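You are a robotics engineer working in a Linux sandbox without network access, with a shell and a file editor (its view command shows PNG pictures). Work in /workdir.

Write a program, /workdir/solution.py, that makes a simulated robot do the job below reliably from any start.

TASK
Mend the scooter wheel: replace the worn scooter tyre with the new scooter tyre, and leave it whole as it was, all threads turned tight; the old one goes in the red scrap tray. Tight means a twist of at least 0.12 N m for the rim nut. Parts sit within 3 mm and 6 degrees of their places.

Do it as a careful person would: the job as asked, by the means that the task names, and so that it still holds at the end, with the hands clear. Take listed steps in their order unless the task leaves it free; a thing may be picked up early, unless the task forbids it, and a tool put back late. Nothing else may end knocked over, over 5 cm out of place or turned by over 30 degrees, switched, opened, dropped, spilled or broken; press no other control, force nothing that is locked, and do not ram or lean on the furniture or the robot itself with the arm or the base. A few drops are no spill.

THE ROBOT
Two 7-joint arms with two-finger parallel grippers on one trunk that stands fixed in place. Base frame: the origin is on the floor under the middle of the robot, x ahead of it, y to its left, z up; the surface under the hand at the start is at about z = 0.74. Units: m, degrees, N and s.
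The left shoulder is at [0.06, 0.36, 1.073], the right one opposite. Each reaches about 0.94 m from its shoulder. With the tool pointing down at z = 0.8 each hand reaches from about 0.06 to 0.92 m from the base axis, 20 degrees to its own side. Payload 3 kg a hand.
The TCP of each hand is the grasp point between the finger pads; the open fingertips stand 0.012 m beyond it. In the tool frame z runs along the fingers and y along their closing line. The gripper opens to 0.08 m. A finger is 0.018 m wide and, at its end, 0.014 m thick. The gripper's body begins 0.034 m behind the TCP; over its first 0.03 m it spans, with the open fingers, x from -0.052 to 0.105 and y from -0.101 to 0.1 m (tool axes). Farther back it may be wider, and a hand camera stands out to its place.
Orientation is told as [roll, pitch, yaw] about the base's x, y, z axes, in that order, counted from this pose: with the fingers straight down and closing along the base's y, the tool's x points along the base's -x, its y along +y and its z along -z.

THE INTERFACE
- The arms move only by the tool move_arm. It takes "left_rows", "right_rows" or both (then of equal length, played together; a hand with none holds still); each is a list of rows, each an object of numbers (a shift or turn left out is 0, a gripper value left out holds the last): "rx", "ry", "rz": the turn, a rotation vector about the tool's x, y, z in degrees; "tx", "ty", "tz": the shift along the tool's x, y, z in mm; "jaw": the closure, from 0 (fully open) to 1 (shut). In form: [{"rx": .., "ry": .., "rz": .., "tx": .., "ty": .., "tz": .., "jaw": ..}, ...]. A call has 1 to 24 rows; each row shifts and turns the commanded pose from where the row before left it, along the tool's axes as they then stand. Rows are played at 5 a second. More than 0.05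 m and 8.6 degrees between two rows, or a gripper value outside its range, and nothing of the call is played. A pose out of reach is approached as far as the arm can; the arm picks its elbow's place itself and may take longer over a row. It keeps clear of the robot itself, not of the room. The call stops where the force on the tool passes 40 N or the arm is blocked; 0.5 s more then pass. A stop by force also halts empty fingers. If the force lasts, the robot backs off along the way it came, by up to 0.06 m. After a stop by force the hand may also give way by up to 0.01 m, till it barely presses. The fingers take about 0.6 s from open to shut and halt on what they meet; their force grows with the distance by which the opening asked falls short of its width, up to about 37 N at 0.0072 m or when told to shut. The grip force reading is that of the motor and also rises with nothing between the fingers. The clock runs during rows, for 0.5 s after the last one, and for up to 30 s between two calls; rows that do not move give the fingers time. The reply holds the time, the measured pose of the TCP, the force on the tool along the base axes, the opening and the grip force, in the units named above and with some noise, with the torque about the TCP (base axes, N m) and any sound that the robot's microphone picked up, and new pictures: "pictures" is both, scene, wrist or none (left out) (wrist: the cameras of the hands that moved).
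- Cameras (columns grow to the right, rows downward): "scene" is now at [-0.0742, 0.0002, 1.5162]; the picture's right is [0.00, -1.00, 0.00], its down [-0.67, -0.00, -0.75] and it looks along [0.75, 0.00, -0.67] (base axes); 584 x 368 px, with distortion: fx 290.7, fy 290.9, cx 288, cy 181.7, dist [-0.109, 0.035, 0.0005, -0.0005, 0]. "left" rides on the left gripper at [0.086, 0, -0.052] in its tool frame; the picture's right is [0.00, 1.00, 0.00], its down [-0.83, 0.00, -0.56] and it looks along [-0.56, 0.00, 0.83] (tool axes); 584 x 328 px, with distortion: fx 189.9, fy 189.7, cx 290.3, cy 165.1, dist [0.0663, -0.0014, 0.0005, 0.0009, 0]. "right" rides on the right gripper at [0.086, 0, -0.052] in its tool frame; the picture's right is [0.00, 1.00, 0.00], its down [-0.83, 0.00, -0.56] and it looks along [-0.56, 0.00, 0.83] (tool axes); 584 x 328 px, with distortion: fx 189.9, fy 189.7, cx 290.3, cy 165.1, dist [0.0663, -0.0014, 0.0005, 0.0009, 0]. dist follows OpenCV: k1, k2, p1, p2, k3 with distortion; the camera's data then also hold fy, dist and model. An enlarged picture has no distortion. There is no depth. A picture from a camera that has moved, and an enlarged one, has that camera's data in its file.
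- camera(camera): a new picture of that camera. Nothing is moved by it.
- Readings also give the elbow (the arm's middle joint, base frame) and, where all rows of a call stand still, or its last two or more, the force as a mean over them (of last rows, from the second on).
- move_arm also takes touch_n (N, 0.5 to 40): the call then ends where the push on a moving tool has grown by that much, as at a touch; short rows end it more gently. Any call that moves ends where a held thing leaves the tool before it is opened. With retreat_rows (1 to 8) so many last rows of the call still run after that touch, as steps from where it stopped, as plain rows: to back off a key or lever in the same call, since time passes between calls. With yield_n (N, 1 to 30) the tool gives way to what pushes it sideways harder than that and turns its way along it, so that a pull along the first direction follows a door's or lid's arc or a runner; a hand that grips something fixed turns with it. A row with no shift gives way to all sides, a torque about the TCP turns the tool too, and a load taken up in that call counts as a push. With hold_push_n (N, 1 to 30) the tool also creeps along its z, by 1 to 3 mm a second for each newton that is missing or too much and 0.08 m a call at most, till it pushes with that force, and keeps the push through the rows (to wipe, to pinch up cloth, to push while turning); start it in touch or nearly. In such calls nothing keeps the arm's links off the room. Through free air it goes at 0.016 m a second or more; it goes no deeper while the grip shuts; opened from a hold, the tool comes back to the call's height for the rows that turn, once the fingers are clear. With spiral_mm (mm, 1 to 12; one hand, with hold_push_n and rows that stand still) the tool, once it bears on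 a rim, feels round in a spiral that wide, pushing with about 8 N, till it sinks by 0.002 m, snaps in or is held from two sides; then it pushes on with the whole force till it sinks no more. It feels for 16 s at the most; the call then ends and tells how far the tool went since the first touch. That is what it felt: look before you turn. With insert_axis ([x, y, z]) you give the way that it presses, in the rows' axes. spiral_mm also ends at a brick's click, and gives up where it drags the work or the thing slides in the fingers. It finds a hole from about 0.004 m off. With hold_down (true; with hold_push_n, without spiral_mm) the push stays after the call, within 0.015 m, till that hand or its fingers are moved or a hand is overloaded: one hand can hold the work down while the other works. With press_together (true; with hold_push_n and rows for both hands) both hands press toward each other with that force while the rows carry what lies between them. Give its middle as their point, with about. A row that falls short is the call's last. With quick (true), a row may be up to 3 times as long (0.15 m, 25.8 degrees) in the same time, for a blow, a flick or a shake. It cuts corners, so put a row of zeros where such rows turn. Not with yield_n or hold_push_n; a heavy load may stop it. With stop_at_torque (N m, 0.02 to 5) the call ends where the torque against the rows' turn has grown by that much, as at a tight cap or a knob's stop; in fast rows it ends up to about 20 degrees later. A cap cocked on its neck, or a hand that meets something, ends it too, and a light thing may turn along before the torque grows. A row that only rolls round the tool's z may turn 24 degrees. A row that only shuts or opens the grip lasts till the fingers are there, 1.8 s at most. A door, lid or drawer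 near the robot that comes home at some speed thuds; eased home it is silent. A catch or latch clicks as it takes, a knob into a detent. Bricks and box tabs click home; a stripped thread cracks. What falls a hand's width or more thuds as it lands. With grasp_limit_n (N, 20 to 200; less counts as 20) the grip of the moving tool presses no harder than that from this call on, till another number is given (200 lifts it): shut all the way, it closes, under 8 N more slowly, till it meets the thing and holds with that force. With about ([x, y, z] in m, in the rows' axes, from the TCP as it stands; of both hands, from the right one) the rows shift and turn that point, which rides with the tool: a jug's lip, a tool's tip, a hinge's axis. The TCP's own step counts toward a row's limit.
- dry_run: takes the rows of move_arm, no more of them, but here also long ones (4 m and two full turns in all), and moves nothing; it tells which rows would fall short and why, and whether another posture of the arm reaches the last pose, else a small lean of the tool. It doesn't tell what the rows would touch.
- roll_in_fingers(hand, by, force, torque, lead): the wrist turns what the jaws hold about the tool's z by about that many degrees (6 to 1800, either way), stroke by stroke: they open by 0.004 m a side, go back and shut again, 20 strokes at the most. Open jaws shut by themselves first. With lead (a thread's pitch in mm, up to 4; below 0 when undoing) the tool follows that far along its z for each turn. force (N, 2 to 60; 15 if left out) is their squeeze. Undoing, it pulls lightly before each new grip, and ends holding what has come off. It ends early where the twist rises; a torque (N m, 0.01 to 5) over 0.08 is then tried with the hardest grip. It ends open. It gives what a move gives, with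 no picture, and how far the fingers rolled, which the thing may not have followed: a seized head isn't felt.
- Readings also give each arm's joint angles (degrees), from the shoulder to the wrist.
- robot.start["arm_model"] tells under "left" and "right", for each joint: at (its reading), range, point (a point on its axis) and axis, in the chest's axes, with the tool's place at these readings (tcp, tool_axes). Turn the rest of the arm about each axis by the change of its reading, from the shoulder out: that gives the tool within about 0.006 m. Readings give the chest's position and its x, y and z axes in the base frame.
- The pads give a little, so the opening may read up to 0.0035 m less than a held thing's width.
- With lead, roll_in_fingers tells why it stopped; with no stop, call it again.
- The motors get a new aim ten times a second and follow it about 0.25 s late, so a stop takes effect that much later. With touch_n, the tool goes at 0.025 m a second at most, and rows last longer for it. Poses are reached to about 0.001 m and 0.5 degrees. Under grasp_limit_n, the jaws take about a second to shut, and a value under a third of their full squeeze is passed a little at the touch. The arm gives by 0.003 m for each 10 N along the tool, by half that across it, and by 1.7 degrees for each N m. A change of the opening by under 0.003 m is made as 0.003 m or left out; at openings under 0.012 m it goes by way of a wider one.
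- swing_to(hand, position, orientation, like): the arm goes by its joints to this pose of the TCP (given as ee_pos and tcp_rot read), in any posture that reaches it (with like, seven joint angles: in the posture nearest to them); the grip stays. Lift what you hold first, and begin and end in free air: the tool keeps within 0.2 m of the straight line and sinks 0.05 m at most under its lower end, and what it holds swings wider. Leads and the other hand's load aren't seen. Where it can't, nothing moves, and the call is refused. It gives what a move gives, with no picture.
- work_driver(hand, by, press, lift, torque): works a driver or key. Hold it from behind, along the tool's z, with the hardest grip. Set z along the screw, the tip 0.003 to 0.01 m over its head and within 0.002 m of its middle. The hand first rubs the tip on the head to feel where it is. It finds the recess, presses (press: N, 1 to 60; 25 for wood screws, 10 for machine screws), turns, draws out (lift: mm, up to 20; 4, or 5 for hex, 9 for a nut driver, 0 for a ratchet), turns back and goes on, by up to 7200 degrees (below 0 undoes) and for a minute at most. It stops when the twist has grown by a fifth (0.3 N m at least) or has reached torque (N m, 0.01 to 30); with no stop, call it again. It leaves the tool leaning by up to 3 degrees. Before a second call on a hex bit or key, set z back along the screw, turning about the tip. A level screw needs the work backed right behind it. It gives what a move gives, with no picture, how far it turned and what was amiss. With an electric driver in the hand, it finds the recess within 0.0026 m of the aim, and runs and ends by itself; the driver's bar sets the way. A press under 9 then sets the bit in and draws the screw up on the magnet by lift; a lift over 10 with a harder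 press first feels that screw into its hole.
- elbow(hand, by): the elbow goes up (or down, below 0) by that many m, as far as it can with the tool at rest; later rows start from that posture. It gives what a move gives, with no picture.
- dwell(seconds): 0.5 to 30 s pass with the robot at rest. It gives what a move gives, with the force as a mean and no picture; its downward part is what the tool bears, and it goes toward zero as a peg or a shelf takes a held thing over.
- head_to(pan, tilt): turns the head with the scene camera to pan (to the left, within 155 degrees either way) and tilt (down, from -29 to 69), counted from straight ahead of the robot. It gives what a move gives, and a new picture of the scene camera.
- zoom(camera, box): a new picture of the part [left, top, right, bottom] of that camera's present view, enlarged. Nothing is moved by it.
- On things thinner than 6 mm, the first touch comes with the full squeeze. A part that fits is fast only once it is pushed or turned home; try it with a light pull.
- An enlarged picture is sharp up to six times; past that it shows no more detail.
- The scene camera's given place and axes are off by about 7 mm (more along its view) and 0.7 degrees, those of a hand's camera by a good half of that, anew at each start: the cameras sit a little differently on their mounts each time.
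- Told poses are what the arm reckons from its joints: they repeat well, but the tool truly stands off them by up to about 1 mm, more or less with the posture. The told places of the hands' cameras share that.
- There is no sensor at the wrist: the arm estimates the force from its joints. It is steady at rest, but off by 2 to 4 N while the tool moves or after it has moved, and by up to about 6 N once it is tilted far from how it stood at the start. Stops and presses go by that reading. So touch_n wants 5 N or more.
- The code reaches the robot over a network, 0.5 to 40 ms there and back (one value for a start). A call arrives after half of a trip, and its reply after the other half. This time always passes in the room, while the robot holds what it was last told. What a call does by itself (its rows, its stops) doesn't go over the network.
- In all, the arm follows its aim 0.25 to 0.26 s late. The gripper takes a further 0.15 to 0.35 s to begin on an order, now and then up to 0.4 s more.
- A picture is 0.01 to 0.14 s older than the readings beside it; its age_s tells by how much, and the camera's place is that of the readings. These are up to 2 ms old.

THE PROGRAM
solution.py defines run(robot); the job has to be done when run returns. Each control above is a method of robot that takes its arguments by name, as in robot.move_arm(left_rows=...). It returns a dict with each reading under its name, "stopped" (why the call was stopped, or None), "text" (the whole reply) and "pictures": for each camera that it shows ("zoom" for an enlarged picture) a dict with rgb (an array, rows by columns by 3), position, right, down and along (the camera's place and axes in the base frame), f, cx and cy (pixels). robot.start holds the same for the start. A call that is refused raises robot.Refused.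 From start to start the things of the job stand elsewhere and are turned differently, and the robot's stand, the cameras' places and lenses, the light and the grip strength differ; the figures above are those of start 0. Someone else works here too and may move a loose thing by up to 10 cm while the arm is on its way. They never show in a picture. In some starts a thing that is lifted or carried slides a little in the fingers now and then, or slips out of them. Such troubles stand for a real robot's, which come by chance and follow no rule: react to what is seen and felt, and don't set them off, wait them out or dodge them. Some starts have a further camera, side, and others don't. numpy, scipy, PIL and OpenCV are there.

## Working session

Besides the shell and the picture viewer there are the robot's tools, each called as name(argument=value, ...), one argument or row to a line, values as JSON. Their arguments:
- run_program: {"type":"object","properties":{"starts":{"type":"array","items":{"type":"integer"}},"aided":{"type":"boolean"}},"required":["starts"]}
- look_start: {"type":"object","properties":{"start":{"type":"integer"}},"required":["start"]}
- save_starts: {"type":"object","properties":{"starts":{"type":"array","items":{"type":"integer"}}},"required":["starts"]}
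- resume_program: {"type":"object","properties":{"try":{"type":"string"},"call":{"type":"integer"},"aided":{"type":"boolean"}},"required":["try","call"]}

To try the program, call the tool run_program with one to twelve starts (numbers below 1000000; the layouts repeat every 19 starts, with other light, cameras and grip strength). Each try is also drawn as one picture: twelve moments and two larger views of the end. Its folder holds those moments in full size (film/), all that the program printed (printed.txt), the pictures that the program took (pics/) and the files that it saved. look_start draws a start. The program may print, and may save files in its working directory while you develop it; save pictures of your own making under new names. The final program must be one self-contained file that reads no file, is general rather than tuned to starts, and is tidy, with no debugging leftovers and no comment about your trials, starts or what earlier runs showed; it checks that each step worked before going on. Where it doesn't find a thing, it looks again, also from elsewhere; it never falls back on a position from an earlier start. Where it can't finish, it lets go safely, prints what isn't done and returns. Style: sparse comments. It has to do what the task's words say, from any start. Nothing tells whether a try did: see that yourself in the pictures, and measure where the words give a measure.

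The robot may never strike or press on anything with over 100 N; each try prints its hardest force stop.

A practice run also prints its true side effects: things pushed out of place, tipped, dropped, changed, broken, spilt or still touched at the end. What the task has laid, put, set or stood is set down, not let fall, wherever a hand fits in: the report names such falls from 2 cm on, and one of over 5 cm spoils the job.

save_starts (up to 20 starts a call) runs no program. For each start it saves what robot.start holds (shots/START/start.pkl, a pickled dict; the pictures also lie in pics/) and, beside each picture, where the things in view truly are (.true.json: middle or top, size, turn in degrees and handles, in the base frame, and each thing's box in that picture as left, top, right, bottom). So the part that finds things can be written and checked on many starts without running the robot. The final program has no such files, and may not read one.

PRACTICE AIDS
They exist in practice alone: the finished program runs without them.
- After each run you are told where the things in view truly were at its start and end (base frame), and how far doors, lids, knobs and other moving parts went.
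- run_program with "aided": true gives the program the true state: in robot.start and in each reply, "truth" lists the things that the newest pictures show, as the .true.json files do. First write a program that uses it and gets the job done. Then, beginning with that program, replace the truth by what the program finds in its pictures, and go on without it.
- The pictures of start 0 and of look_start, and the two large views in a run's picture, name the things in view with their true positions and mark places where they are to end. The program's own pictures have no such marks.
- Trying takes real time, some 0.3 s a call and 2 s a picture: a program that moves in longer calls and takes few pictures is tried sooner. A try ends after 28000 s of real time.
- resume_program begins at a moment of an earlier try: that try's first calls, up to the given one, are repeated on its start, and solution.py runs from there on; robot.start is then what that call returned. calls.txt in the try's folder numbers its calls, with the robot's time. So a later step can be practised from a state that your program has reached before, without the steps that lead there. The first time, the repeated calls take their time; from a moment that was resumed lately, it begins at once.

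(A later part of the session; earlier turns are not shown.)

View /tmp/a.png

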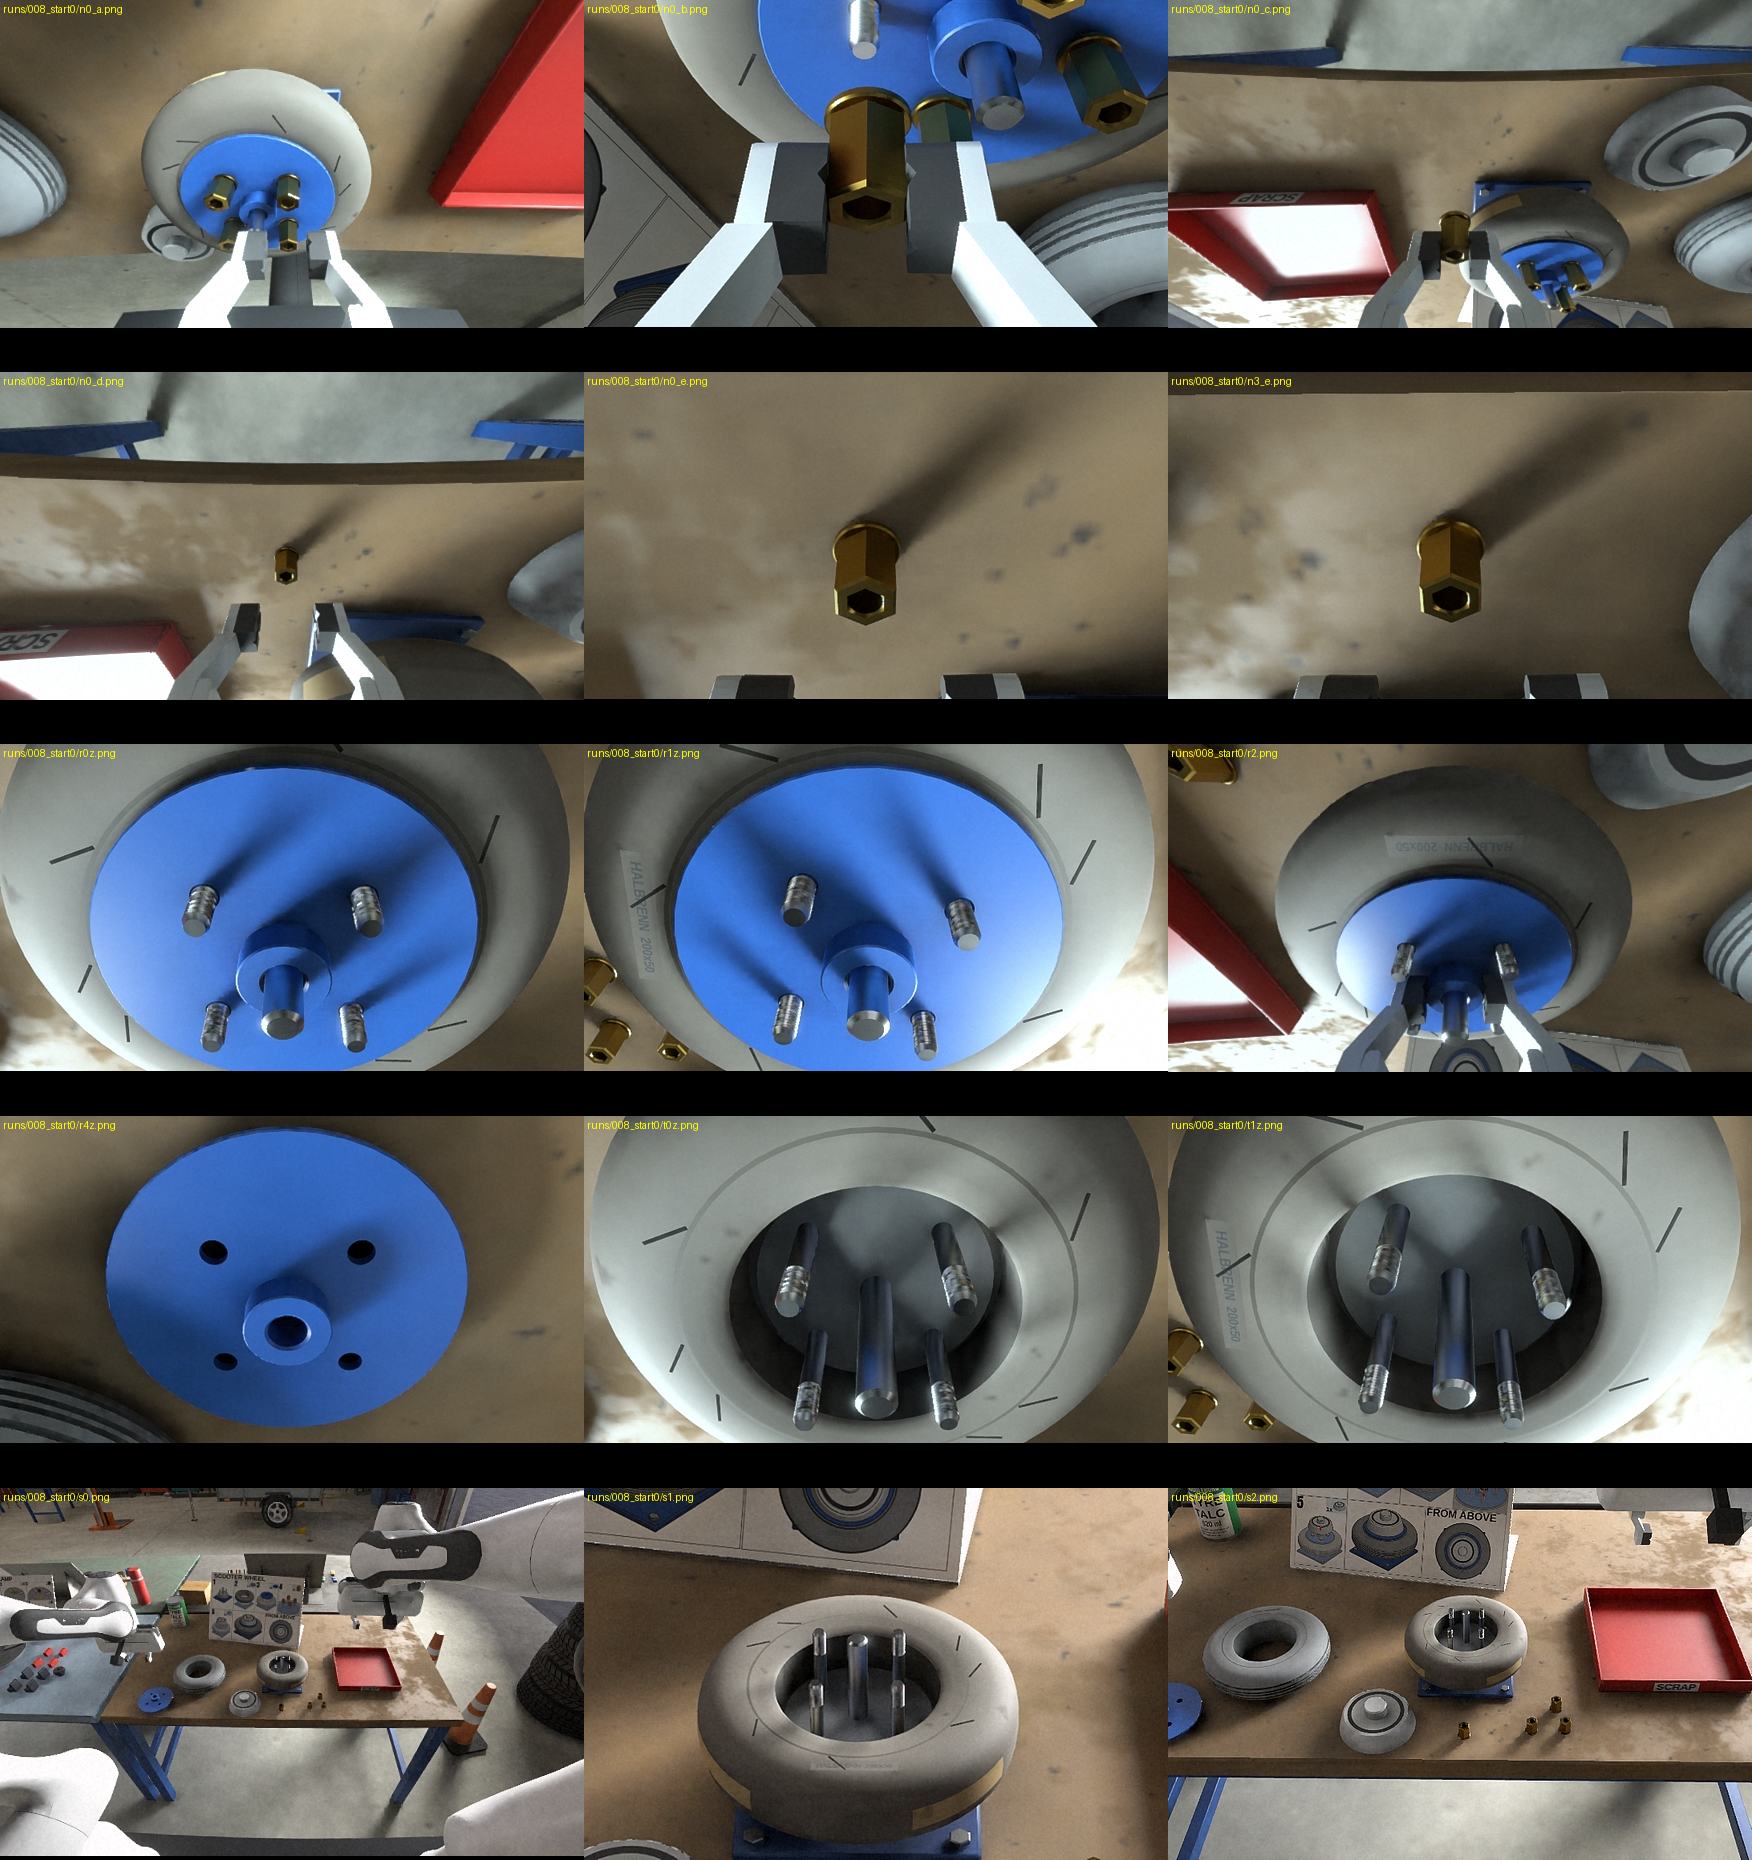

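```bash
cd /workdir && df -h . | tail -1 && du -sh runs && python3 - <<'E'
import pickle,json,numpy as np
s=pickle.load(open('shots/0/start.pkl','rb'))
for h in ('left','right'):
    print(h,[(j['at'],j['range']) for j in s['arm_model'][h]['joints']] if 'joints' in s['arm_model'][h] else s['arm_model'][h].keys())
p=pickle.load(open('runs/010_start11/pics.pkl','rb'))
for t in p['h1']['truth']: print(t)
p=pickle.load(open('runs/012_start0/pics.pkl','rb'))
for t in p['u3']['truth']:
    if 'trim' in t['name']: print(t)
p=pickle.load(open('runs/008_start0/pics.pkl','rb'))
for t in p['n0_e']['truth']: print(t)
print({k:v for k,v in p['n0_e'].items() if k not in('rgb','truth')})
E
ls runs/012_start0 runs/012_start0/pics | head -30; grep -n STOP runs/012_start0/log.txt | cut -c1-300; cat dev/e10.py | head -30; sed -n 1,30p dev/e6.py
```

```text
/dev/vda        252G  2.0G   80G   3% /
622M	runs
left dict_keys(['at', 'range', 'point', 'axis', 'slides', 'tcp', 'tool_axes'])
right dict_keys(['at', 'range', 'point', 'axis', 'slides', 'tcp', 'tool_axes'])
{'name': 'new scooter tyre', 'centre': [0.772, 0.28, 0.765], 'size': [0.198, 0.198, 0.05], 'yaw': 110.0, 'tilt': 0, 'foot_top_z': [0.74, 0.79]}
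{'name': 'outer rim half', 'centre': [0.74, 0.03, 0.822], 'size': [0.126, 0.126, 0.028], 'yaw': -90.0, 'tilt': 0, 'foot_top_z': [0.807, 0.836]}
{'name': 'wheel trim', 'centre': [0.562, -0.139, 0.762], 'size': [0.114, 0.114, 0.044], 'yaw': 17.0, 'tilt': 180, 'foot_top_z': [0.74, 0.784]}
{'name': 'worn scooter tyre', 'centre': [0.74, 0.03, 0.795], 'size': [0.198, 0.198, 0.05], 'yaw': -90.0, 'tilt': 0, 'foot_top_z': [0.77, 0.82]}
{'name': 'red scrap tray', 'top': [0.8, -0.3, 0.744], 'size': [0.228, 0.228], 'yaw': -90.0}
{'name': 'scrap tray', 'centre': [0.8, -0.3, 0.754], 'size': [0.24, 0.24, 0.028], 'yaw': -90.0, 'tilt': 0, 'foot_top_z': [0.74, 0.768]}
{'name': 'wheel trim', 'centre': [0.663, 0.011, 1.029], 'size': [0.114, 0.114, 0.044], 'yaw': -180.0, 'tilt': 90, 'foot_top_z': [0.948, 1.109]}
{'name': 'new scooter tyre', 'centre': [0.746, 0.354, 0.765], 'size': [0.198, 0.198, 0.05], 'yaw': 102.0, 'tilt': 0, 'foot_top_z': [0.74, 0.79]}
{'name': 'outer rim half', 'centre': [0.74, 0.03, 0.822], 'size': [0.126, 0.126, 0.028], 'yaw': -90.0, 'tilt': 0, 'foot_top_z': [0.808, 0.836]}
{'name': 'rim nut', 'centre': [0.6, -0.07, 0.751], 'size': [0.019, 0.019, 0.022], 'yaw': 90.0, 'tilt': 0, 'foot_top_z': [0.74, 0.762]}
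{'name': 'rim nut', 'centre': [0.764, 0.054, 0.836], 'size': [0.019, 0.019, 0.022], 'yaw': -90.0, 'tilt': 0, 'foot_top_z': [0.825, 0.847]}
{'name': 'rim nut', 'centre': [0.716, 0.054, 0.835], 'size': [0.019, 0.019, 0.022], 'yaw': -90.0, 'tilt': 0, 'foot_top_z': [0.824, 0.846]}
{'name': 'rim nut', 'centre': [0.716, 0.006, 0.836], 'size': [0.019, 0.019, 0.022], 'yaw': -90.0, 'tilt': 0, 'foot_top_z': [0.825, 0.847]}
{'name': 'wheel trim', 'centre': [0.61, 0.16, 0.762], 'size': [0.114, 0.114, 0.044], 'yaw': -90.0, 'tilt': 0, 'foot_top_z': [0.74, 0.784]}
{'name': 'worn scooter tyre', 'centre': [0.74, 0.03, 0.795], 'size': [0.198, 0.198, 0.05], 'yaw': -90.0, 'tilt': 0, 'foot_top_z': [0.77, 0.82]}
{'name': 'red scrap tray', 'top': [0.8, -0.3, 0.744], 'size': [0.228, 0.228], 'yaw': -90.0}
{'name': 'scrap tray', 'centre': [0.8, -0.3, 0.754], 'size': [0.24, 0.24, 0.028], 'yaw': -90.0, 'tilt': 0, 'foot_top_z': [0.74, 0.768]}
{'position': array([ 0.5133, -0.0692,  0.8515]), 'right': array([-0.0063,  1.    , -0.006 ]), 'down': array([0.8268, 0.0086, 0.5623]), 'along': array([ 0.5624, -0.0015, -0.8268]), 'f': 521.5, 'cx': 292.9, 'cy': 123.5, 'age_s': 0.047, 'tcp': array([ 0.5994, -0.0694,  0.799 ]), 'R': array([[-0.99997411, -0.00699327, -0.00169651],
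       [-0.00698125,  0.99995118, -0.00699327],
       [ 0.00174533, -0.00698125, -0.99997411]]), 'width': 0.0297}
runs/012_start0:
calls.txt
film
film.png
log.txt
pics
pics.pkl
printed.txt
solution.py
u0.png
u1.png
u2.png
u3.png
u4.png
u5.png

runs/012_start0/pics:
262_zoom.json
262_zoom.png
263_scene.json
263_scene.png
264_scene.json
264_scene.png
275_zoom.json
275_zoom.png
277_zoom.json
277_zoom.png
280_zoom.json
280_zoom.png
281_left.json
5:go err [-0.2 -1.8 12.6] t 395.9 p [0.6998, -0.5368, 0.7526] r [0.0, 0.0, 179.1] F [-1.3, -0.4, -0.9] T [0.33, -0.07, 0.03] w 0.0158 0.1 STOP stopped in row 22 (right hand): the force on the tool changed by as mu 
9:go err [ 0.1  0.1 14.8] t 402.9 p [0.7001, -0.5349, 0.7548] r [-0.2, -20.0, 178.7] F [0.9, 0.8, 0.3] T [0.12, 0.12, -0.08] w 0.0158 0.0 STOP stopped in row 21 (right hand): the force on the tool changed by as mu 
13:go err [-0.1  0.4 15.5] t 409.6 p [0.6999, -0.5346, 0.7555] r [0.3, -30.0, 178.9] F [-1.0, 0.7, -0.5] T [0.15, 0.01, -0.17] w 0.0158 0.1 STOP stopped in row 21 (right hand): the force on the tool changed by as mu 
21:go err [ 0.8 -0.1 15.5] t 424.1 p [0.7008, -0.5351, 0.7555] r [0.2, 45.0, 179.0] F [0.0, -0.5, 1.6] T [0.02, 0.21, 0.08] w 0.0158 0.1 STOP stopped in row 21 (right hand): the force on the tool changed by as mu 
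39:go err [-0.2  0.1 17.7] t 446.5 p [0.6998, -0.5349, 0.7577] r [-14.5, 0.0, 89.9] F [1.0, -0.3, -0.5] T [0.11, 0.15, 0.07] w 0.0158 0.1 STOP stopped in row 17 (right hand): the force on the tool changed by as mu 
43:go err [ 0.5  0.  21. ] t 453.2 p [0.7005, -0.535, 0.761] r [-24.8, 0.1, 89.9] F [0.8, -1.2, -0.3] T [0.15, 0.2, -0.11] w 0.0158 0.0 STOP stopped in row 17 (right hand): the force on the tool changed by as mu 
47:go err [ 0.1 -0.1 25.5] t 459.2 p [0.7001, -0.5351, 0.7655] r [-34.3, 0.1, 90.2] F [0.3, 0.4, 0.9] T [0.09, 0.15, -0.09] w 0.0158 0.0 STOP stopped in row 17 (right hand): the force on the tool changed by as mu 
49:go err [  0.1   0.6 -66. ] t 459.8 p [0.7001, -0.5344, 0.764] r [-34.2, 0.1, 90.1] F [0.9, 0.3, 0.4] T [0.04, 0.11, 0.0] w 0.0158 0.2 STOP stopped in row 1 (right hand): the force on the tool passed its limit  ['stops so far: 1, the hardest at 42 N']
51:go err [-0.2  0.5 20.6] t 466.0 p [0.6998, -0.5345, 0.7606] r [24.6, -0.1, 90.1] F [-1.2, -0.5, -0.2] T [0.11, -0.12, -0.19] w 0.0158 0.0 STOP stopped in row 18 (right hand): the force on the tool changed by as mu ['stops so far: 1, the hardest at 42 N']
66:go err [0.4 0.2 9.9] t 491.6 p [0.6159, 0.4902, 0.7699] r [-0.2, -0.2, 0.2] F [0.2, 1.1, 0.3] T [-0.32, -0.03, 0.18] w 0.0297 36.7 STOP stopped in row 13 (left hand): the force on the tool changed by as muc ['stops so far: 1, the hardest at 42 N']
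def tl(yaw,ax,deg): return down(yaw)@Rot.from_rotvec(np.eye(3)[ax]*deg,degrees=True).as_matrix()
def run(robot):
    x = X(robot); h='right'
    x.call('dwell', seconds=0.5)
    x.go('left',[0.615,0.49,0.95],down(0),jaw=0.3)
    P=np.array([0.70,-0.535,0])
    x.go(h,P+[0,0,0.9],down(90),jaw=0.8)
    x.go(h,P+[0,0,0.9],down(179))
    for a in (0,20,30,40,-45,-55,-65,-75):
        x.go(h,P+[0,0,0.83],tl(179,1,-a))
        x.go(h,P+[0,0,0.74],step=0.004,touch_n=8)
        print('RES tilt',a,'toolx z',x.R(h)[2,0].round(2),'height',x.p(h)[2]-0.74,x.st['right_joint angles'])
        x.go(h,P+[0,0,0.83])
    x.go(h,P+[0,0,0.9],down(179))
    x.go(h,P+[0,0,0.9],down(90))
    for a in (15,25,35,-25):
        x.go(h,P+[0,0,0.82],tl(90,0,a))
        x.go(h,P+[0,0,0.74],step=0.004,touch_n=8)
        print('RES roll',a,'height',x.p(h)[2]-0.74)
        x.go(h,P+[0,0,0.83])
    x.go(h,[0.55,-0.35,1.05],down(0),jaw=0.0)
    x.go(h,[0.66,-0.10,1.03],tl(0,0,-90)); print('RES',x.R(h)[:,2],x.st['right_joint angles'],x.p(h))
    h='left'
    x.go(h,[0.6155,0.49,0.80],down(0)); x.go(h,[0.6155,0.49,0.7695],down(0),step=0.005); x.jaw(h,0)
    x.go(h,[0.6,0.4,1.03],down(0))
    x.go(h,[0.66,0.03,1.03],tl(0,0,90)); print('RES',x.R(h)[:,2],x.st['left_joint angles'],x.p(h))
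    x.pic('right','u0',[170,50,410,210]); x.pic('scene','u1'); x.truth('rim half')
    x.go(h,[0.6,0.4,1.03],down(0)); x.go(h,[0.6155,0.49,0.80],down(0)); x.go(h,[0.6155,0.49,0.76],down(0),step=0.003,touch_n=8); x.jaw(h,0.06)
    x.go(h,[0.6155,0.49,0.9],down(0)); x.go(h,[0.61,0.16,0.9],down(45)); x.go(h,[0.61,0.16,0.782],down(45),step=0.01); x.jaw(h,0)
    x.go(h,[0.6,0.2,1.03],down(0))
def run(robot):
    x = X(robot); h='left'
    x.call('dwell', seconds=0.5)
    W = np.array([0.74,0.03,0])
    op=1-0.022/0.08
    parks=[(-0.14,-0.10),(-0.14,-0.15),(-0.095,-0.14),(-0.15,0.0)]
    for k,(a,b) in enumerate([(1,-1),(1,1),(-1,1),(-1,-1)]):
        N = W+[0.024*a,0.024*b,0]
        x.go(h, N+[0,0,0.885], down(-90), jaw=op)
        x.go(h, N+[0,0,0.885], down(-179.9))
        x.pic(h,'n%d_a'%k)
        x.go(h, N+[0,0,0.849], down(-179.9), step=0.01)
        for i in range(10):
            x.call('move_arm',left_rows=[dict(jaw=1.0)]+[dict(rz=-24.0)]*10+([{},dict(jaw=op),dict(tz=-0.83)]+[dict(rz=24.0)]*10 if i<9 else []),grasp_limit_n=30)
        x.show(h,'undone')
        x.go(h, N+[0,0,0.885], step=0.005, touch_n=8)
        x.near('nut',N,h)
        x.pic(h,'n%d_b'%k,[200,180,380,300])
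        P=W+[*parks[k],0]
        x.go(h, P+[0,0,0.885], down(0))
        x.pic(h,'n%d_c'%k)
        x.go(h, P+[0,0,0.775], down(0), step=0.02)
        x.go(h, P+[0,0,0.755], down(0), step=0.002, touch_n=5)
        x.jaw(h,0.03)
        x.go(h, P+[0,0,0.80], down(0), step=0.02)
        x.pic(h,'n%d_d'%k); x.near('nut',P,h)
        x.pic(h,'n%d_e'%k,[200,120,380,240])
        x.go(h, P+[0,0,0.885], down(0))
    x.go(h, W+[0,0,0.885], down(0), jaw=1-0.05/0.08)
    x.pic(h,'r0'); x.pic(h,'r0z',[180,90,400,230])
```

```bash
cd /workdir && python3 - <<'E'
import pickle,json,numpy as np
s=pickle.load(open('shots/0/start.pkl','rb'))
for h in ('left','right'):
    m=s['arm_model'][h]
    print(h,m['at'],m['range'])
print(s['arm_model']['left'])
print(s.keys())
E
grep RES runs/012_start0/log.txt | cut -c1-200; cat dev/e7.py; grep -h "^\[" runs/010_start{1,2,3,4}/log.txt runs/010_start{1,2,3,4}/printed.txt 2>/dev/null | head -20
```

```text
left [5.62, -20.9, 7.29, 132.21, 2.79, 68.52, 11.4] [[-164.0, 164.0], [-99.0, 99.0], [-164.0, 164.0], [6.0, 174.0], [-164.0, 164.0], [-33.0, 179.0], [-209.0, 119.0]]
right [11.02, -9.69, 5.42, 121.48, 0.93, 68.12, 16.13] [[-164.0, 164.0], [-99.0, 99.0], [-164.0, 164.0], [6.0, 174.0], [-164.0, 164.0], [-33.0, 179.0], [-209.0, 119.0]]
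{'at': [5.62, -20.9, 7.29, 132.21, 2.79, 68.52, 11.4], 'range': [[-164.0, 164.0], [-99.0, 99.0], [-164.0, 164.0], [6.0, 174.0], [-164.0, 164.0], [-33.0, 179.0], [-209.0, 119.0]], 'point': [[0.06, 0.36, 0.0], [0.06, 0.36, 0.0], [-0.0522, 0.371, 0.2952], [0.0229, 0.3531, 0.3244], [0.402, 0.2725, 0.2607], [0.402, 0.2725, 0.2607], [0.4883, 0.2551, 0.1538]], 'axis': [[0.0, 0.0, -1.0], [0.0979, 0.9952, 0.0], [0.355, -0.0349, -0.9342], [0.2151, 0.9756, 0.0453], [-0.9124, 0.1842, 0.3656], [0.1978, 0.9802, -0.0001], [-0.0006, 0.0002, 1.0]], 'slides': [False, False, False, False, False, False, False], 'tcp': [0.4883, 0.2551, 0.0538], 'tool_axes': [[-1.0, 0.0002, -0.0006], [0.0002, 1.0, -0.0002], [0.0006, -0.0002, -1.0]]}
dict_keys(['stopped', 'text', 'time_s', 'left_ee_pos', 'left_tcp_rot', 'left_force', 'left_wrist_torque', 'left_width', 'left_grip_force', 'left_joint angles', 'left_elbow', 'right_ee_pos', 'right_tcp_rot', 'right_force', 'right_wrist_torque', 'right_width', 'right_grip_force', 'right_joint angles', 'right_elbow', 'chest position', 'chest axes', 'head pan, tilt', 'pictures', 'arm_model'])
RES tilt 0 toolx z 0.0 height 0.012600000000000056 [-24.7, 47.9, 9.9, 97.5, -12.7, 35.6, -186.9]
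RES tilt 20 toolx z -0.34 height 0.014800000000000035 [-21.4, 57.6, 9.9, 74.9, -13.6, 68.3, -185.9]
RES tilt 30 toolx z -0.5 height 0.015499999999999958 [-18.6, 67.0, 9.3, 57.1, -14.7, 86.4, -186.8]
RES tilt 40 toolx z -0.62 height 0.055300000000000016 [-10.8, 77.9, -5.8, 31.4, -2.7, 108.3, -193.3]
RES tilt -45 toolx z 0.71 height 0.015499999999999958 [-32.0, 53.7, 11.8, 115.4, -18.6, -30.8, -187.8]
RES tilt -55 toolx z 0.78 height 0.06769999999999998 [-48.9, 53.2, 31.4, 120.4, -9.2, -32.9, -208.4]
RES tilt -65 toolx z 0.79 height 0.06720000000000004 [-49.8, 53.7, 32.0, 120.7, -10.2, -33.2, -208.9]
RES tilt -75 toolx z 0.79 height 0.06740000000000002 [-50.9, 54.4, 32.7, 120.4, -11.6, -32.9, -208.6]
RES roll 15 height 0.01770000000000005
RES roll 25 height 0.02100000000000002
RES roll 35 height 0.025499999999999967
RES roll -25 height 0.020600000000000063
RES [-0.0018  1.      0.0035] [-4.1, 27.4, 11.0, 109.6, 90.8, 82.7, -47.1] [ 0.6578 -0.1005  1.0317]
RES [ 0.0035 -1.      0.0035] [-49.2, 94.1, 87.2, 112.9, -2.3, 25.9, -2.6] [0.6598 0.0301 1.0298]
def run(robot):
    x = X(robot); h='left'
    x.call('dwell', seconds=0.5)
    W = np.array([0.74,0.03,0])
    x.go(h, W+[0,0,0.83], down(0), step=0.01)
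    x.go(h, W+[0,0,0.80], down(0), step=0.002, touch_n=6)
    x.go(h, x.p(h)+[0,0,0.0015])
    x.raw(h,[dict(jaw=0.0),{},{}])
    x.pic(h,'a0')
    z=x.p(h)[2]
    x.go(h, W+[0,0,z+0.015], down(0), step=0.003)
    x.truth('worn',cam=h)
    x.go(h, W+[0,0,z+0.04], down(0), step=0.005)
    x.truth('worn',cam=h)
    x.call('dwell', seconds=3); x.show(h,'dwell')
    x.truth('worn',cam=h)
    x.pic(h,'a1'); x.pic('scene','s1',[240,125,330,205])
    x.go(h, W+[0,0,z], down(0), step=0.003, touch_n=6)
    x.jaw(h,0.06)
    x.truth('worn',cam=h)
    x.go(h, W+[0,0,0.88], down(0), step=0.02)
    G=W+[0,0.074,0]
    x.go(h, G+[0,0,0.88], down(0), jaw=0.1)
    x.go(h, G+[0,0,0.83], down(0), step=0.02)
    x.go(h, G+[0,0,0.79], down(0), step=0.002, touch_n=6)
    x.go(h, x.p(h)+[0,0,0.0015])
    x.jaw(h,0)
    x.pic(h,'a2')
    z=x.p(h)[2]
    x.truth('worn',cam=h)
    x.go(h, G+[0,0,z+0.015], down(0), step=0.003)
    x.truth('worn',cam=h)
    x.go(h, G+[0,0,z+0.05], down(0), step=0.005)
    x.truth('worn',cam=h)
    x.call('dwell', seconds=3); x.show(h,'dwell')
    x.truth('worn',cam=h)
    x.pic(h,'a3'); x.pic('scene','s2',[240,125,330,205])
[19.3, 53.5, 6.3, 65.4, -5.7, 61.3, 25.8]
[3.6, 59.1, 32.9, 63.6, -31.0, 65.6, -143.1]
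[26.2, 53.6, -4.4, 65.5, 4.0, 60.8, 83.0]
[3.7, 58.6, 32.6, 64.3, -31.0, 65.0, -143.1]
[26.4, 53.8, -4.8, 65.1, 3.9, 61.2, 83.1]
[20.6, 60.5, 11.4, 53.5, -10.7, 66.8, 30.3]
[10.0, 65.0, 33.6, 52.1, -32.1, 70.5, -141.4]
[26.4, 60.3, 0.7, 53.0, -0.8, 67.1, 89.0]
[10.0, 65.4, 34.4, 51.5, -33.0, 71.2, -141.2]
[25.8, 59.9, 1.6, 53.7, -1.6, 66.3, 89.1]
[14.5, 63.8, 8.7, 46.9, -7.8, 70.0, 20.9]
[5.1, 66.5, 29.6, 47.6, -29.0, 71.4, -151.3]
[18.9, 63.5, -0.4, 47.5, -0.1, 69.1, 80.5]
[4.9, 66.6, 29.8, 47.6, -29.1, 71.4, -151.5]
[19.1, 63.0, -0.8, 48.5, 0.3, 68.4, 80.0]
[22.0, 60.6, 9.0, 52.7, -8.6, 67.2, 29.5]
[11.1, 64.8, 31.8, 51.4, -30.6, 70.5, -142.1]
[27.1, 60.5, -0.7, 52.6, 0.8, 66.9, 87.8]
[11.2, 64.4, 31.3, 52.0, -30.1, 70.0, -142.2]
[27.3, 60.2, -1.2, 53.3, 1.3, 66.4, 87.7]
```

```bash
mkdir -p /workdir/src && cd /workdir && cat > src/a_core.py <<'E'
"""Mend the scooter wheel: trim, nuts, rim half and worn tyre come off, then all goes back on with the new tyre.

Poses are 4 x 4 matrices in the base frame (m, degrees). A part's frame is at the middle of its foot, z up its axis.
"""
import itertools

import cv2
import numpy as np
from numpy.linalg import inv, norm
from scipy.optimize import least_squares
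from scipy.spatial.transform import Rotation

TABLE = 0.74
X, Y, Z = np.eye(3)
DOWN = np.diag([-1.0, 1.0, -1.0, 1.0])


class Failed(Exception):
    """A step cannot be done."""


class Mishap(Exception):
    """A part left the fingers or the hand met something; the step is tried again."""


# ---------------------------------------------------------------- geometry

def shift(offset):
    offset = np.asarray(offset, float)
    pose = np.tile(np.eye(4), offset.shape[:-1] + (1, 1))
    pose[..., :3, 3] = offset
    return pose


def spin(vector):
    pose = shift(np.zeros(np.shape(vector)))
    pose[..., :3, :3] = Rotation.from_rotvec(vector, degrees=True).as_matrix()
    return pose


def raised(pose, height):
    return shift(Z * height) @ pose


def apply(pose, points):
    return points @ np.swapaxes(pose[..., :3, :3], -1, -2) + pose[..., None, :3, 3]


def unit(vector):
    return vector / np.maximum(norm(vector, axis=-1, keepdims=True), 1e-12)


def wrap(angle, period=360.0):
    return (angle + period / 2) % period - period / 2


def heading(vector):
    return np.degrees(np.arctan2(vector[1], vector[0]))


def tilt(pose):
    return np.degrees(np.arccos(np.clip(pose[2, 2], -1, 1)))


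def apart(a, b):
    return norm(a[:3, 3] - b[:3, 3])


def grid(*axes):
    return np.stack(np.meshgrid(*axes, indexing='ij'), -1).reshape(-1, len(axes)).astype(float)


# ---------------------------------------------------------------- arms

def finger_points(width, side):
    sections = [(0.012, 0.014), (0.004, 0.014), (-0.005, 0.015), (-0.014, 0.019), (-0.024, 0.023), (-0.034, 0.027)]
    return np.vstack([grid([-0.009, 0, 0.009], side * (width / 2 + np.linspace(0, thick, 3)), [z])
                      for z, thick in sections])


HAND_BODY = np.vstack([grid(np.linspace(-0.02, 0.02, 5), np.linspace(-0.09, 0.09, 19), [-0.034]),
                       grid([-0.028, 0, 0.028], np.linspace(-0.102, 0.102, 13), [-0.044]),
                       grid([-0.033, 0.033], np.linspace(-0.104, 0.104, 9), [-0.07, -0.1]),
                       grid([0.07, 0.088, 0.106], [-0.022, 0, 0.022], [-0.036, -0.065]),
                       grid([-0.052, 0.052], [-0.03, 0, 0.03], [-0.064, -0.11, -0.16])])


def hand_points(width):
    return np.vstack([finger_points(width, -1), finger_points(width, 1), HAND_BODY])


def closure(width):
    return float(np.clip(1 - width / 0.08, 0, 1))


class Link:
    """The robot, its newest readings and what it has heard."""

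    def __init__(self, robot):
        self.robot, self.state, self.heard = robot, dict(robot.start), ''

    def call(self, control, **arguments):
        reply = getattr(self.robot, control)(**arguments)
        self.state.update(reply)
        self.heard += ' '.join(line for line in reply['text'].splitlines() if line.startswith('heard'))
        return reply


class Arm:
    def __init__(self, link, name):
        self.link, self.name = link, name
        self.side = 1 if name == 'left' else -1
        self.shoulder = np.array([0.06, 0.36 * self.side, 1.073])
        self.rest = shift([0.36, 0.56 * self.side, 1.08]) @ DOWN
        self.part = None
        self.hold = None

    def reading(self, name):
        return np.array(self.link.state[f'{self.name}_{name}'], float)

    @property
    def pose(self):
        pose = shift(self.reading('ee_pos'))
        pose[:3, :3] = Rotation.from_euler('xyz', self.reading('tcp_rot'), degrees=True).as_matrix()
        return pose @ DOWN

    @property
    def width(self):
        return float(self.reading('width'))

    def mid_yaw(self, pose):
        return heading(pose[:3, 3] - self.shoulder) - 45 * self.side

    def split(self, pose):
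        """Position, lean and yaw of a tool pose, the yaw counted within the wrist's range."""
        axis = np.cross(-Z, pose[:3, 2])
        lean = unit(axis) * np.degrees(np.arctan2(norm(axis), -pose[2, 2]))
        yaw = heading((spin(-lean) @ pose @ DOWN)[:3, 0])
        return np.r_[pose[:3, 3], lean, self.mid_yaw(pose) + wrap(yaw - self.mid_yaw(pose))]

    def twist(self, pose):
        """How far the last joint is from the middle of its range."""
        return abs(self.split(pose)[6] - self.mid_yaw(pose))

    def spare(self, pose):
        """How much farther the arm could stretch."""
        along = pose[..., :3, 2]
        wrist = pose[..., :3, 3] - 0.207 * along - self.shoulder
        axial = (wrist * along).sum(-1)
        return 0.7193 - np.hypot(axial, norm(wrist - axial[..., None] * along, axis=-1) - 0.088)

    def rows(self, start, goal, step, turn=8.0):
        a, b = self.split(start), self.split(goal)
        change = b - a
        count = int(max(norm(change[:3]) / step, (norm(change[3:6]) + abs(change[6])) / turn)) + 1
        way = [shift(q[:3]) @ spin(q[3:6]) @ spin(Z * q[6]) @ DOWN for q in np.linspace(a, b, count + 1)]
        steps = [inv(before) @ after for before, after in zip(way, way[1:])]
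        values = [np.r_[1000 * s[:3, 3], Rotation.from_matrix(s[:3, :3]).as_rotvec(degrees=True)] for s in steps]
        return [dict(zip(('tx', 'ty', 'tz', 'rx', 'ry', 'rz'), map(float, v))) for v in values]

    def play(self, rows, **options):
        """Plays rows; True where a touch that was asked for ended them."""
        for first in range(0, len(rows), 24):
            stopped = self.link.call('move_arm', **{f'{self.name}_rows': rows[first:first + 24]}, **options)['stopped']
            if stopped and ('left the tool' in stopped or not {'touch_n', 'hold_push_n'} & set(options)):
                raise Mishap(stopped)
            if stopped:
                return True
        return False

    def move(self, goal, step=0.04, opening=None, **options):
        rows = self.rows(self.pose, goal, step)
        if opening is not None:
            rows[0]['jaw'] = closure(opening)
        return self.play(rows, **options)

    def jaws(self, width, force=200):
        self.play([{'jaw': closure(width)}], grasp_limit_n=force)
        return self.width
E
cat > dev/e11.py <<'E'

import pickle, time
np.set_printoptions(precision=4, suppress=True, linewidth=200)
class Dev:
    def __init__(s, link): s.link=link; s.n=0
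    def pic(s, arm, tag, at=None, rad=0.05):
        cam = arm.name if arm else 'scene'
        if at is None: r=s.link.call('camera',camera=cam); p=dict(r['pictures'][cam])
        else:
            p0=s.link.robot.start['pictures'][cam]
            C=np.eye(4); C[:3,:3]=np.column_stack([p0['right'],p0['down'],p0['along']]); C[:3,3]=p0['position']
            if arm:
                C=arm.pose@inv(arm.pose0)@C
            q=apply(inv(C),np.array(at)+rad*np.vstack([C[:3,:2].T,-C[:3,:2].T])); q=q[:,:2]/q[:,2:]; q=q*(1+p0['dist'][0]*(q**2).sum(1,keepdims=True))*p0['f']+[p0['cx'],p0['cy']]
            H,W=p0['rgb'].shape[:2]
            box=[int(v) for v in np.r_[np.maximum(q.min(0),0),np.minimum(q.max(0),[W,H])]]
            r=s.link.call('zoom',camera=cam,box=box); p=dict(r['pictures']['zoom']); p['box']=box
        p['cam']=cam; p['truth']=r.get('truth'); p['t']=s.link.state['time_s']
        if arm: p['pose']=arm.pose; p['width']=arm.width
        p['rgb']=cv2.imencode('.png',p['rgb'])[1]
        pickle.dump(p,open('%03d_%s.pkl'%(s.n,tag),'wb')); s.n+=1
        return p['truth']
    def show(s, arm, tag, goal=None):
        t=s.link.state; h=arm.name
        print(tag,'t',t['time_s'],'p',t[h+'_ee_pos'],'r',t[h+'_tcp_rot'],'F',t[h+'_force'],'Tz',t[h+'_wrist_torque'][2],'w',t[h+'_width'],t[h+'_grip_force'],'' if goal is None else 'err %s'%((arm.pose-goal)[:3,3]*1000).round(1),s.link.heard); s.link.heard=''
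def near(truth,name,p):
    c=[t for t in truth if t['name']==name]
    return min(c,key=lambda t:norm(np.array(t['centre'])-p)) if c else None
def T(x,y,z,yaw=0,lean=0): return shift([x,y,z])@spin(Z*yaw)@DOWN@spin(Y*lean)
def run(robot):
    link=Link(robot); d=Dev(link); L,R=Arm(link,'left'),Arm(link,'right'); L.pose0=L.pose; R.pose0=R.pose
    tr={t['name']:t for t in robot.start['truth']}
    W=np.array(tr['worn scooter tyre']['centre'][:2]); N=np.array(tr['new scooter tyre']['centre'][:2]); TR=np.array(tr['scrap tray']['centre'][:2])
    A,B=(L,R) if W[1]>0 else (R,L); s=A.side; cur=[A,None]
    print('W',W,'N',N)
    cand=grid(np.arange(W[0]-0.19,0.9,0.005),np.arange(W[1]-0.6,W[1]+0.57,0.005)); taken=[]
    def spot(r,gap):
        ok=(cand[:,0]>W[0]-0.19+max(r+0.01,0.05))&(norm(cand-W,axis=1)>max(0.115+r,0.145))&(norm(cand-N,axis=1)>0.1+r+gap)&(norm(np.maximum(abs(cand-TR)-0.12,0),axis=1)>r+gap)&(norm(cand-A.shoulder[:2],axis=1)<0.79)
        for q,rq in taken: ok&=norm(cand-q,axis=1)>r+rq+0.028
        c=norm(cand-W,axis=1)+2*np.maximum(0,W[0]-0.07-cand[:,0])+9*~ok
        q=cand[c.argmin()]; taken.append((q,r)); return q
    NS=[spot(0.01,0.025) for k in range(4)]; RS=spot(0.062,0.012); TS=spot(0.058,0.012); print(NS,RS,TS)
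    def travel(a,g,z,opening=None,step=0.04):
        p=a.pose
        if p[2,3]<z-0.003:
            m=raised(p,min(0.01,z-p[2,3])); a.play(a.rows(p,m,0.006)+a.rows(m,raised(p,z-p[2,3]),0.02))
        a.move(raised(g,z-g[2,3]),step,opening)
    def descend(a,g,hs=(0.025,0.014)):
        for h in hs: a.move(raised(g,h),0.02 if h==hs[0] else 0.005)
        return a.move(g,0.005,touch_n=8)
    def inhand(a,name,tag,rad):
        p=a.pose; t=near(d.pic(a,tag,p[:3,3]+[0,0,-0.012],rad),name,p[:3,3])
        print('  INHAND',tag,t and ((apply(inv(p),np.array([t['centre']]))[0]*1000).round(1),t['tilt'],round(wrap(t['yaw']-a.split(p)[6]),1)),a.width); return t
    def find(a,name,xy,z,yaw,tag,rad,opening,zc):
        for k in range(4):
            travel(a,T(*xy,z,yaw),max(z,0.89),opening); a.move(T(*xy,z,yaw),0.03)
            t=near(d.pic(a,tag,[*xy,zc],rad),name,[*xy,zc])
            if t and norm(np.array(t['centre'][:2])-xy)<0.006: return t
            t=near([q for q in d.pic(a,tag+'_wide') if 'centre' in q and (name!='rim nut' or q['centre'][2]<0.8 and all(norm(q['centre'][:2]-n)>0.006 for n in NS))],name,[*xy,zc]); print('MOVED',name,xy,t)
            xy=np.array(t['centre'][:2])
    def setdown(a,name,xy,z,yaw,tag,rad,opening,high):
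        inhand(a,name,tag+'_lift',rad)
        g=T(*xy,z,yaw); travel(a,g,high,step=0.025); a.move(raised(g,0.01),0.02)
        inhand(a,name,tag+'_low',rad)
        a.move(raised(g,-0.005),0.0015,touch_n=5); d.show(a,'set '+tag,g); a.jaws(opening)
        a.move(raised(g,0.01),0.005); a.move(raised(g,0.05),0.02); print('  PARKED',near(d.pic(a,tag+'_parked',[*xy,0.755],rad),name,[*xy,0.75]))
    def insert(a,name,g,z0,hs,tag,rad,high):
        travel(a,g,high,step=0.025); t=inhand(a,name,tag+'_over',rad)
        for h in hs: a.move(raised(g,h),0.005)
        d.show(a,'above '+tag,raised(g,hs[-1]))
        a.move(raised(g,-0.003),0.002,touch_n=7); d.show(a,'insert '+tag,g)
        if a.pose[2,3]-g[2,3]>z0:
            a.play([{}]*3,hold_push_n=8,spiral_mm=4); print(link.state['text'][-300:]); d.show(a,'SPIRAL '+tag,g)
            a.move(raised(a.pose,g[2,3]-a.pose[2,3]-0.001),0.002,touch_n=7); d.show(a,'insert '+tag,g)
        inhand(a,name,tag+'_in',rad)
    def radial(xy,a,phase=None):
        y=heading(W-xy); ys=np.arange(-180,180,60 if phase is not None else 5)+(phase or 0)
        ys=[v for v in ys if a.twist(T(*xy,0.8,v))<140]
        def clear(v):
            P=apply(T(*xy,0.764,v),hand_points(0.03)); return min(0.012,np.maximum(norm(P[:,:2]-W,axis=1)-0.1,P[:,2]-0.82).min())-1e-5*abs(v-a.split(a.pose)[6])
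        return max(ys,key=clear)
    try:
        B.move(B.rest); A.move(A.rest); d.pic(None,'scene'); d.pic(None,'scenez',[0.75,0,0.76],0.42); d.pic(None,'scenew',[*W,0.82],0.13)
        for a in (B,A):
            u=unit(W-a.shoulder[:2]); back=max(0,norm(W-a.shoulder[:2])-0.77); xy=W-u*back; h=heading(u)
            a.move(T(*(xy-0.04*u),0.99,h)); d.pic(a,'cal_high',[*W,0.85],0.08)
            for y in ((50,-60,-170) if a is A else (0,)):
                a.move(T(*xy,0.905,h+y*a.side)); d.pic(a,'cal',[*W,0.85],0.07)
            if a is B: a.move(a.rest)
        cur[1]='wheel trim'
        g=T(*W,0.8725); A.move(raised(g,0.03),opening=0.06); descend(A,g); A.jaws(0); d.show(A,'trim grip',g)
        A.move(raised(g,0.012),0.002); d.show(A,'pop'); A.move(raised(g,0.032),0.01)
        setdown(A,'wheel trim',TS,0.7825,radial(TS,A),'trim',0.07,0.06,0.905)
        studs=[W+0.024*np.array(k) for k in ((1,1),(1,-1),(-1,-1),(-1,1))]; op=closure(0.022); y0=-180 if s>0 else -60; felt=[]
        for k,S in enumerate(studs):
            cur[1]='rim nut'
            g=T(*S,0.849,y0); travel(A,g,0.885,0.022); d.pic(A,'nuts_on',[*W,0.835],0.06); descend(A,g); d.show(A,'at nut',g)
            for i in range(9):
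                A.play([dict(jaw=1.0)]+[dict(rz=-24.0)]*10+[{},dict(jaw=op),dict(tz=-0.83)]+[dict(rz=24.0)]*10,grasp_limit_n=25)
                if i in (3,7,8): print('  undo',i,near(d.pic(A,'undo',[*S,0.84],0.025),'rim nut',[*S,0.84]))
            A.play([dict(jaw=1.0)]+[dict(rz=-24.0)]*5,grasp_limit_n=200); d.show(A,'undone',g)
            if A.move(raised(A.pose,0.012),0.003,touch_n=8): d.show(A,'STILL ON'); return
            A.move(raised(A.pose,0.018),0.01)
            setdown(A,'rim nut',NS[k],0.7645,radial(NS[k],A),'nut',0.025,0.03,0.886)
        cur[1]='outer rim half'
        g=T(*W,0.8378); travel(A,g,0.89,0.042); d.pic(A,'rim_on',[*W,0.825],0.075); descend(A,g); A.jaws(0); d.show(A,'rim grip',g)
        A.move(raised(A.pose,0.02),0.003); d.show(A,'rim up',g); A.move(raised(g,0.055),0.01); ry=radial(RS,A)
        setdown(A,'outer rim half',RS,0.7698,ry,'rim',0.075,0.05,0.893)
        if A is L: travel(A,A.rest,0.95); A.move(A.rest)
        cur[:]=R,'worn scooter tyre'
        h=heading(W-R.shoulder[:2]); g=T(*W,0.8215,180+min(h,15),-20); print('spare',R.spare(g),g[:3,2])
        travel(R,g,0.90,0.056); d.pic(R,'worn_on',[*W,0.81],0.11); descend(R,g,(0.045,0.02)); d.show(R,'in bore',g); R.play([dict(jaw=0.0),{},{}]); d.show(R,'spread',g)
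        R.move(raised(R.pose,0.025),0.004); d.show(R,'tyre up',g); R.move(raised(g,0.095),0.01); inhand(R,'worn scooter tyre','worn_lift',0.07)
        TR=np.array(near(d.pic(None,'tray',[*TR,0.75],0.25),'scrap tray',[*TR,0.75])['centre'][:2])
        g=T(*TR,0.7955,180+heading(TR-R.shoulder[:2]),-20); travel(R,g,0.917,step=0.025); R.move(raised(g,0.035),0.02); inhand(R,'worn scooter tyre','worn_low',0.07); d.pic(R,'worn_low_wide'); d.pic(None,'tray2',[*TR,0.75],0.25)
        R.move(raised(g,-0.006),0.002,touch_n=10); d.show(R,'in tray',g); R.jaws(0.056); R.move(raised(g,0.02),0.005); R.move(raised(g,0.12),0.02); print(near(d.pic(R,'worn_tray',[*TR,0.77],0.13),'worn scooter tyre',[*TR,0.77])); R.move(R.rest)
        cur[:]=L,'new scooter tyre'
        N=np.array(near(d.pic(None,'scene_mid',[0.75,0,0.76],0.42),'new scooter tyre',[*N,0.76])['centre'][:2])
        for k in range(3):
            g=T(*N,0.7915,-175+heading(N-L.shoulder[:2]),-20); travel(L,g,0.89,0.056); L.move(raised(g,0.05),0.02)
            t=near(d.pic(L,'new',[*N,0.78],0.11),'new scooter tyre',[*N,0.76]); N2=np.array(t['centre'][:2])
            if norm(N2-N)<0.003: break
            print('MOVED tyre',N,N2); N=N2
        descend(L,g); L.play([dict(jaw=0.0),{},{}]); d.show(L,'spread',g); L.move(raised(g,0.02),0.005); inhand(L,'new scooter tyre','new_lift',0.07)
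        h=heading(W-L.shoulder[:2]); g=T(*W,0.8215,-180+max(h,-15),-20)
        insert(L,'new scooter tyre',g,0.004,(0.05,0.032,0.025),'new',0.07,0.917); L.jaws(0.056); L.move(raised(L.pose,0.02),0.005); L.move(raised(g,0.08),0.02)
        print('  TYRE',near(d.pic(L,'new_on',[*W,0.81],0.11),'new scooter tyre',[*W,0.8]))
        if A is R: L.move(L.rest)
        cur[:]=A,'outer rim half'
        t=find(A,'outer rim half',RS,0.82,ry,'rim_table',0.075,0.05,0.755); yy=ry+wrap(t['yaw']+90-ry,90)
        g=T(*t['centre'][:2],0.7698,yy); descend(A,g); A.jaws(0); d.show(A,'rim grip',g); A.move(raised(g,0.012),0.004); inhand(A,'outer rim half','rim_lift',0.075)
        g=T(*W,0.8378); insert(A,'outer rim half',g,0.003,(0.04,0.028,0.023),'rim',0.075,0.893); A.jaws(0.042); A.move(raised(g,0.05),0.01)
        print('  RIM',near(d.pic(A,'rim_back',[*W,0.825],0.075),'outer rim half',[*W,0.8]))
        for k,S in enumerate(studs):
            cur[1]='rim nut'
            t=find(A,'rim nut',NS[k],0.81,radial(NS[k],A),'nut_table',0.03,0.03,0.751); xy=np.array(t['centre'][:2])
            g=T(*xy,0.7645,radial(xy,A,(t['yaw']+30)%60)); A.move(raised(g,0.05)); d.pic(A,'nut_table2',[*xy,0.751],0.03); descend(A,g); A.jaws(0); d.show(A,'nut grip',g); A.move(raised(g,0.012),0.004); inhand(A,'rim nut','nut_lift',0.025)
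            g=T(*S,0.8565,y0+240 if s>0 else y0+120); insert(A,'rim nut',g,0.003,(0.018,0.011),'nut',0.025,0.886)
            A.move(raised(A.pose,g[2,3]-A.pose[2,3]-0.0003),0.002)
            for i in range(8):
                n=5 if i==0 and s<0 else 10
                A.play([dict(jaw=1.0)]+[dict(rz=24.0)]*n+[{},dict(jaw=op),dict(tz=0.083*n)]+[dict(rz=-24.0)]*10,grasp_limit_n=25)
                if i in (0,3,7): print('  do',i,near(d.pic(A,'do',[*S,0.84],0.025),'rim nut',[*S,0.84])['foot_top_z'],A.pose[:3,3]-[*S,0])
            done=False
            for i in range(4):
                A.move(T(*S,0.8495,y0+240),0.005); w0=A.jaws(0,30); log=[]
                for j in range(20):
                    A.play([dict(rz=12.0)]); log.append((round((A.width-w0)*1e4),A.reading('wrist_torque')[2].item()))
                    if A.width-w0>0.0005: done=True; break
                print('  fine',w0,log); A.jaws(0.022)
                if done: break
            A.move(raised(A.pose,0.035),0.01); print('  NUT',near(d.pic(A,'nut_done',[*W,0.835],0.06),'rim nut',[*S,0.84]),link.heard)
        cur[1]='wheel trim'
        t=find(A,'wheel trim',TS,0.83,radial(TS,A),'trim_table',0.075,0.06,0.765); xy=np.array(t['centre'][:2])
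        g=T(*xy,0.7825,radial(xy,A)); descend(A,g); A.jaws(0); d.show(A,'trim grip',g); A.move(raised(g,0.012),0.004); inhand(A,'wheel trim','trim_lift',0.07)
        g=T(*W,0.8725); insert(A,'wheel trim',g,0.02,(0.028,0.022),'trim',0.07,0.905)
        for k in range(14):
            A.play([dict(tz=1.2)]); d.show(A,'press',g)
            if A.reading('force')[2]>28: break
        A.jaws(0.06); A.move(raised(g,0.04),0.01); print('  TRIM',near(d.pic(A,'trim_back',[*W,0.85],0.07),'wheel trim',[*W,0.85])); A.move(A.rest); d.pic(None,'scene_end',[0.75,0,0.76],0.42); print('FINISHED',link.state['time_s'])
    except Mishap as e:
        a=cur[0]; print('MISHAP',e,cur[1]); d.show(a,'at'); a.play([{},{},{}]); a.move(raised(a.pose,0.97-a.pose[2,3]),0.02,0.08)
        d.pic(a,'lost_wide'); a.move(a.rest)
        for t in d.pic(None,'lost_scene',[0.75,0,0.76],0.42):
            if t['name']==cur[1]: print(t)
E
cat > dev/logwrap.py <<'E'

_run=run
def run(robot):
    import contextlib, traceback
    with open('log.txt','w',buffering=1) as f, contextlib.redirect_stdout(f):
        try: _run(robot)
        except Exception: traceback.print_exc(file=f)
E
cat src/a_core.py dev/e11.py dev/logwrap.py > solution.py && python3 -c "
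exec(open('solution.py').read())
class K: state={}
R=Arm(K,'right'); g=T(0.79,0.13,0.8215,195,-20); print(g, R.spare(g), R.twist(g), R.split(g)); g=raised(g,0.095); print(R.spare(g))
for l in (-20,-25,-30): print(R.spare(T(0.79,0.13,0.8215,195,l)),R.spare(T(0.79,0.13,0.917,195,l)),R.spare(T(0.79,0.13,0.8215,200,l)))
"
```

```text
[[ 0.9077  0.2588 -0.3304  0.79  ]
 [ 0.2432 -0.9659 -0.0885  0.13  ]
 [-0.342   0.     -0.9397  0.8215]
 [ 0.      0.      0.      1.    ]] -0.14446014465547719 116.12918928961119 [  0.79     0.13     0.8215  -5.1764  19.3185   0.     195.    ]
-0.1465543405184363
-0.14446014465547719 -0.14659289004709963 -0.1462730153728674
-0.16306741518342915 -0.16513026229947259 -0.1653368774847841
-0.18167999496305431 -0.18349066282896676 -0.18440036501536683
```

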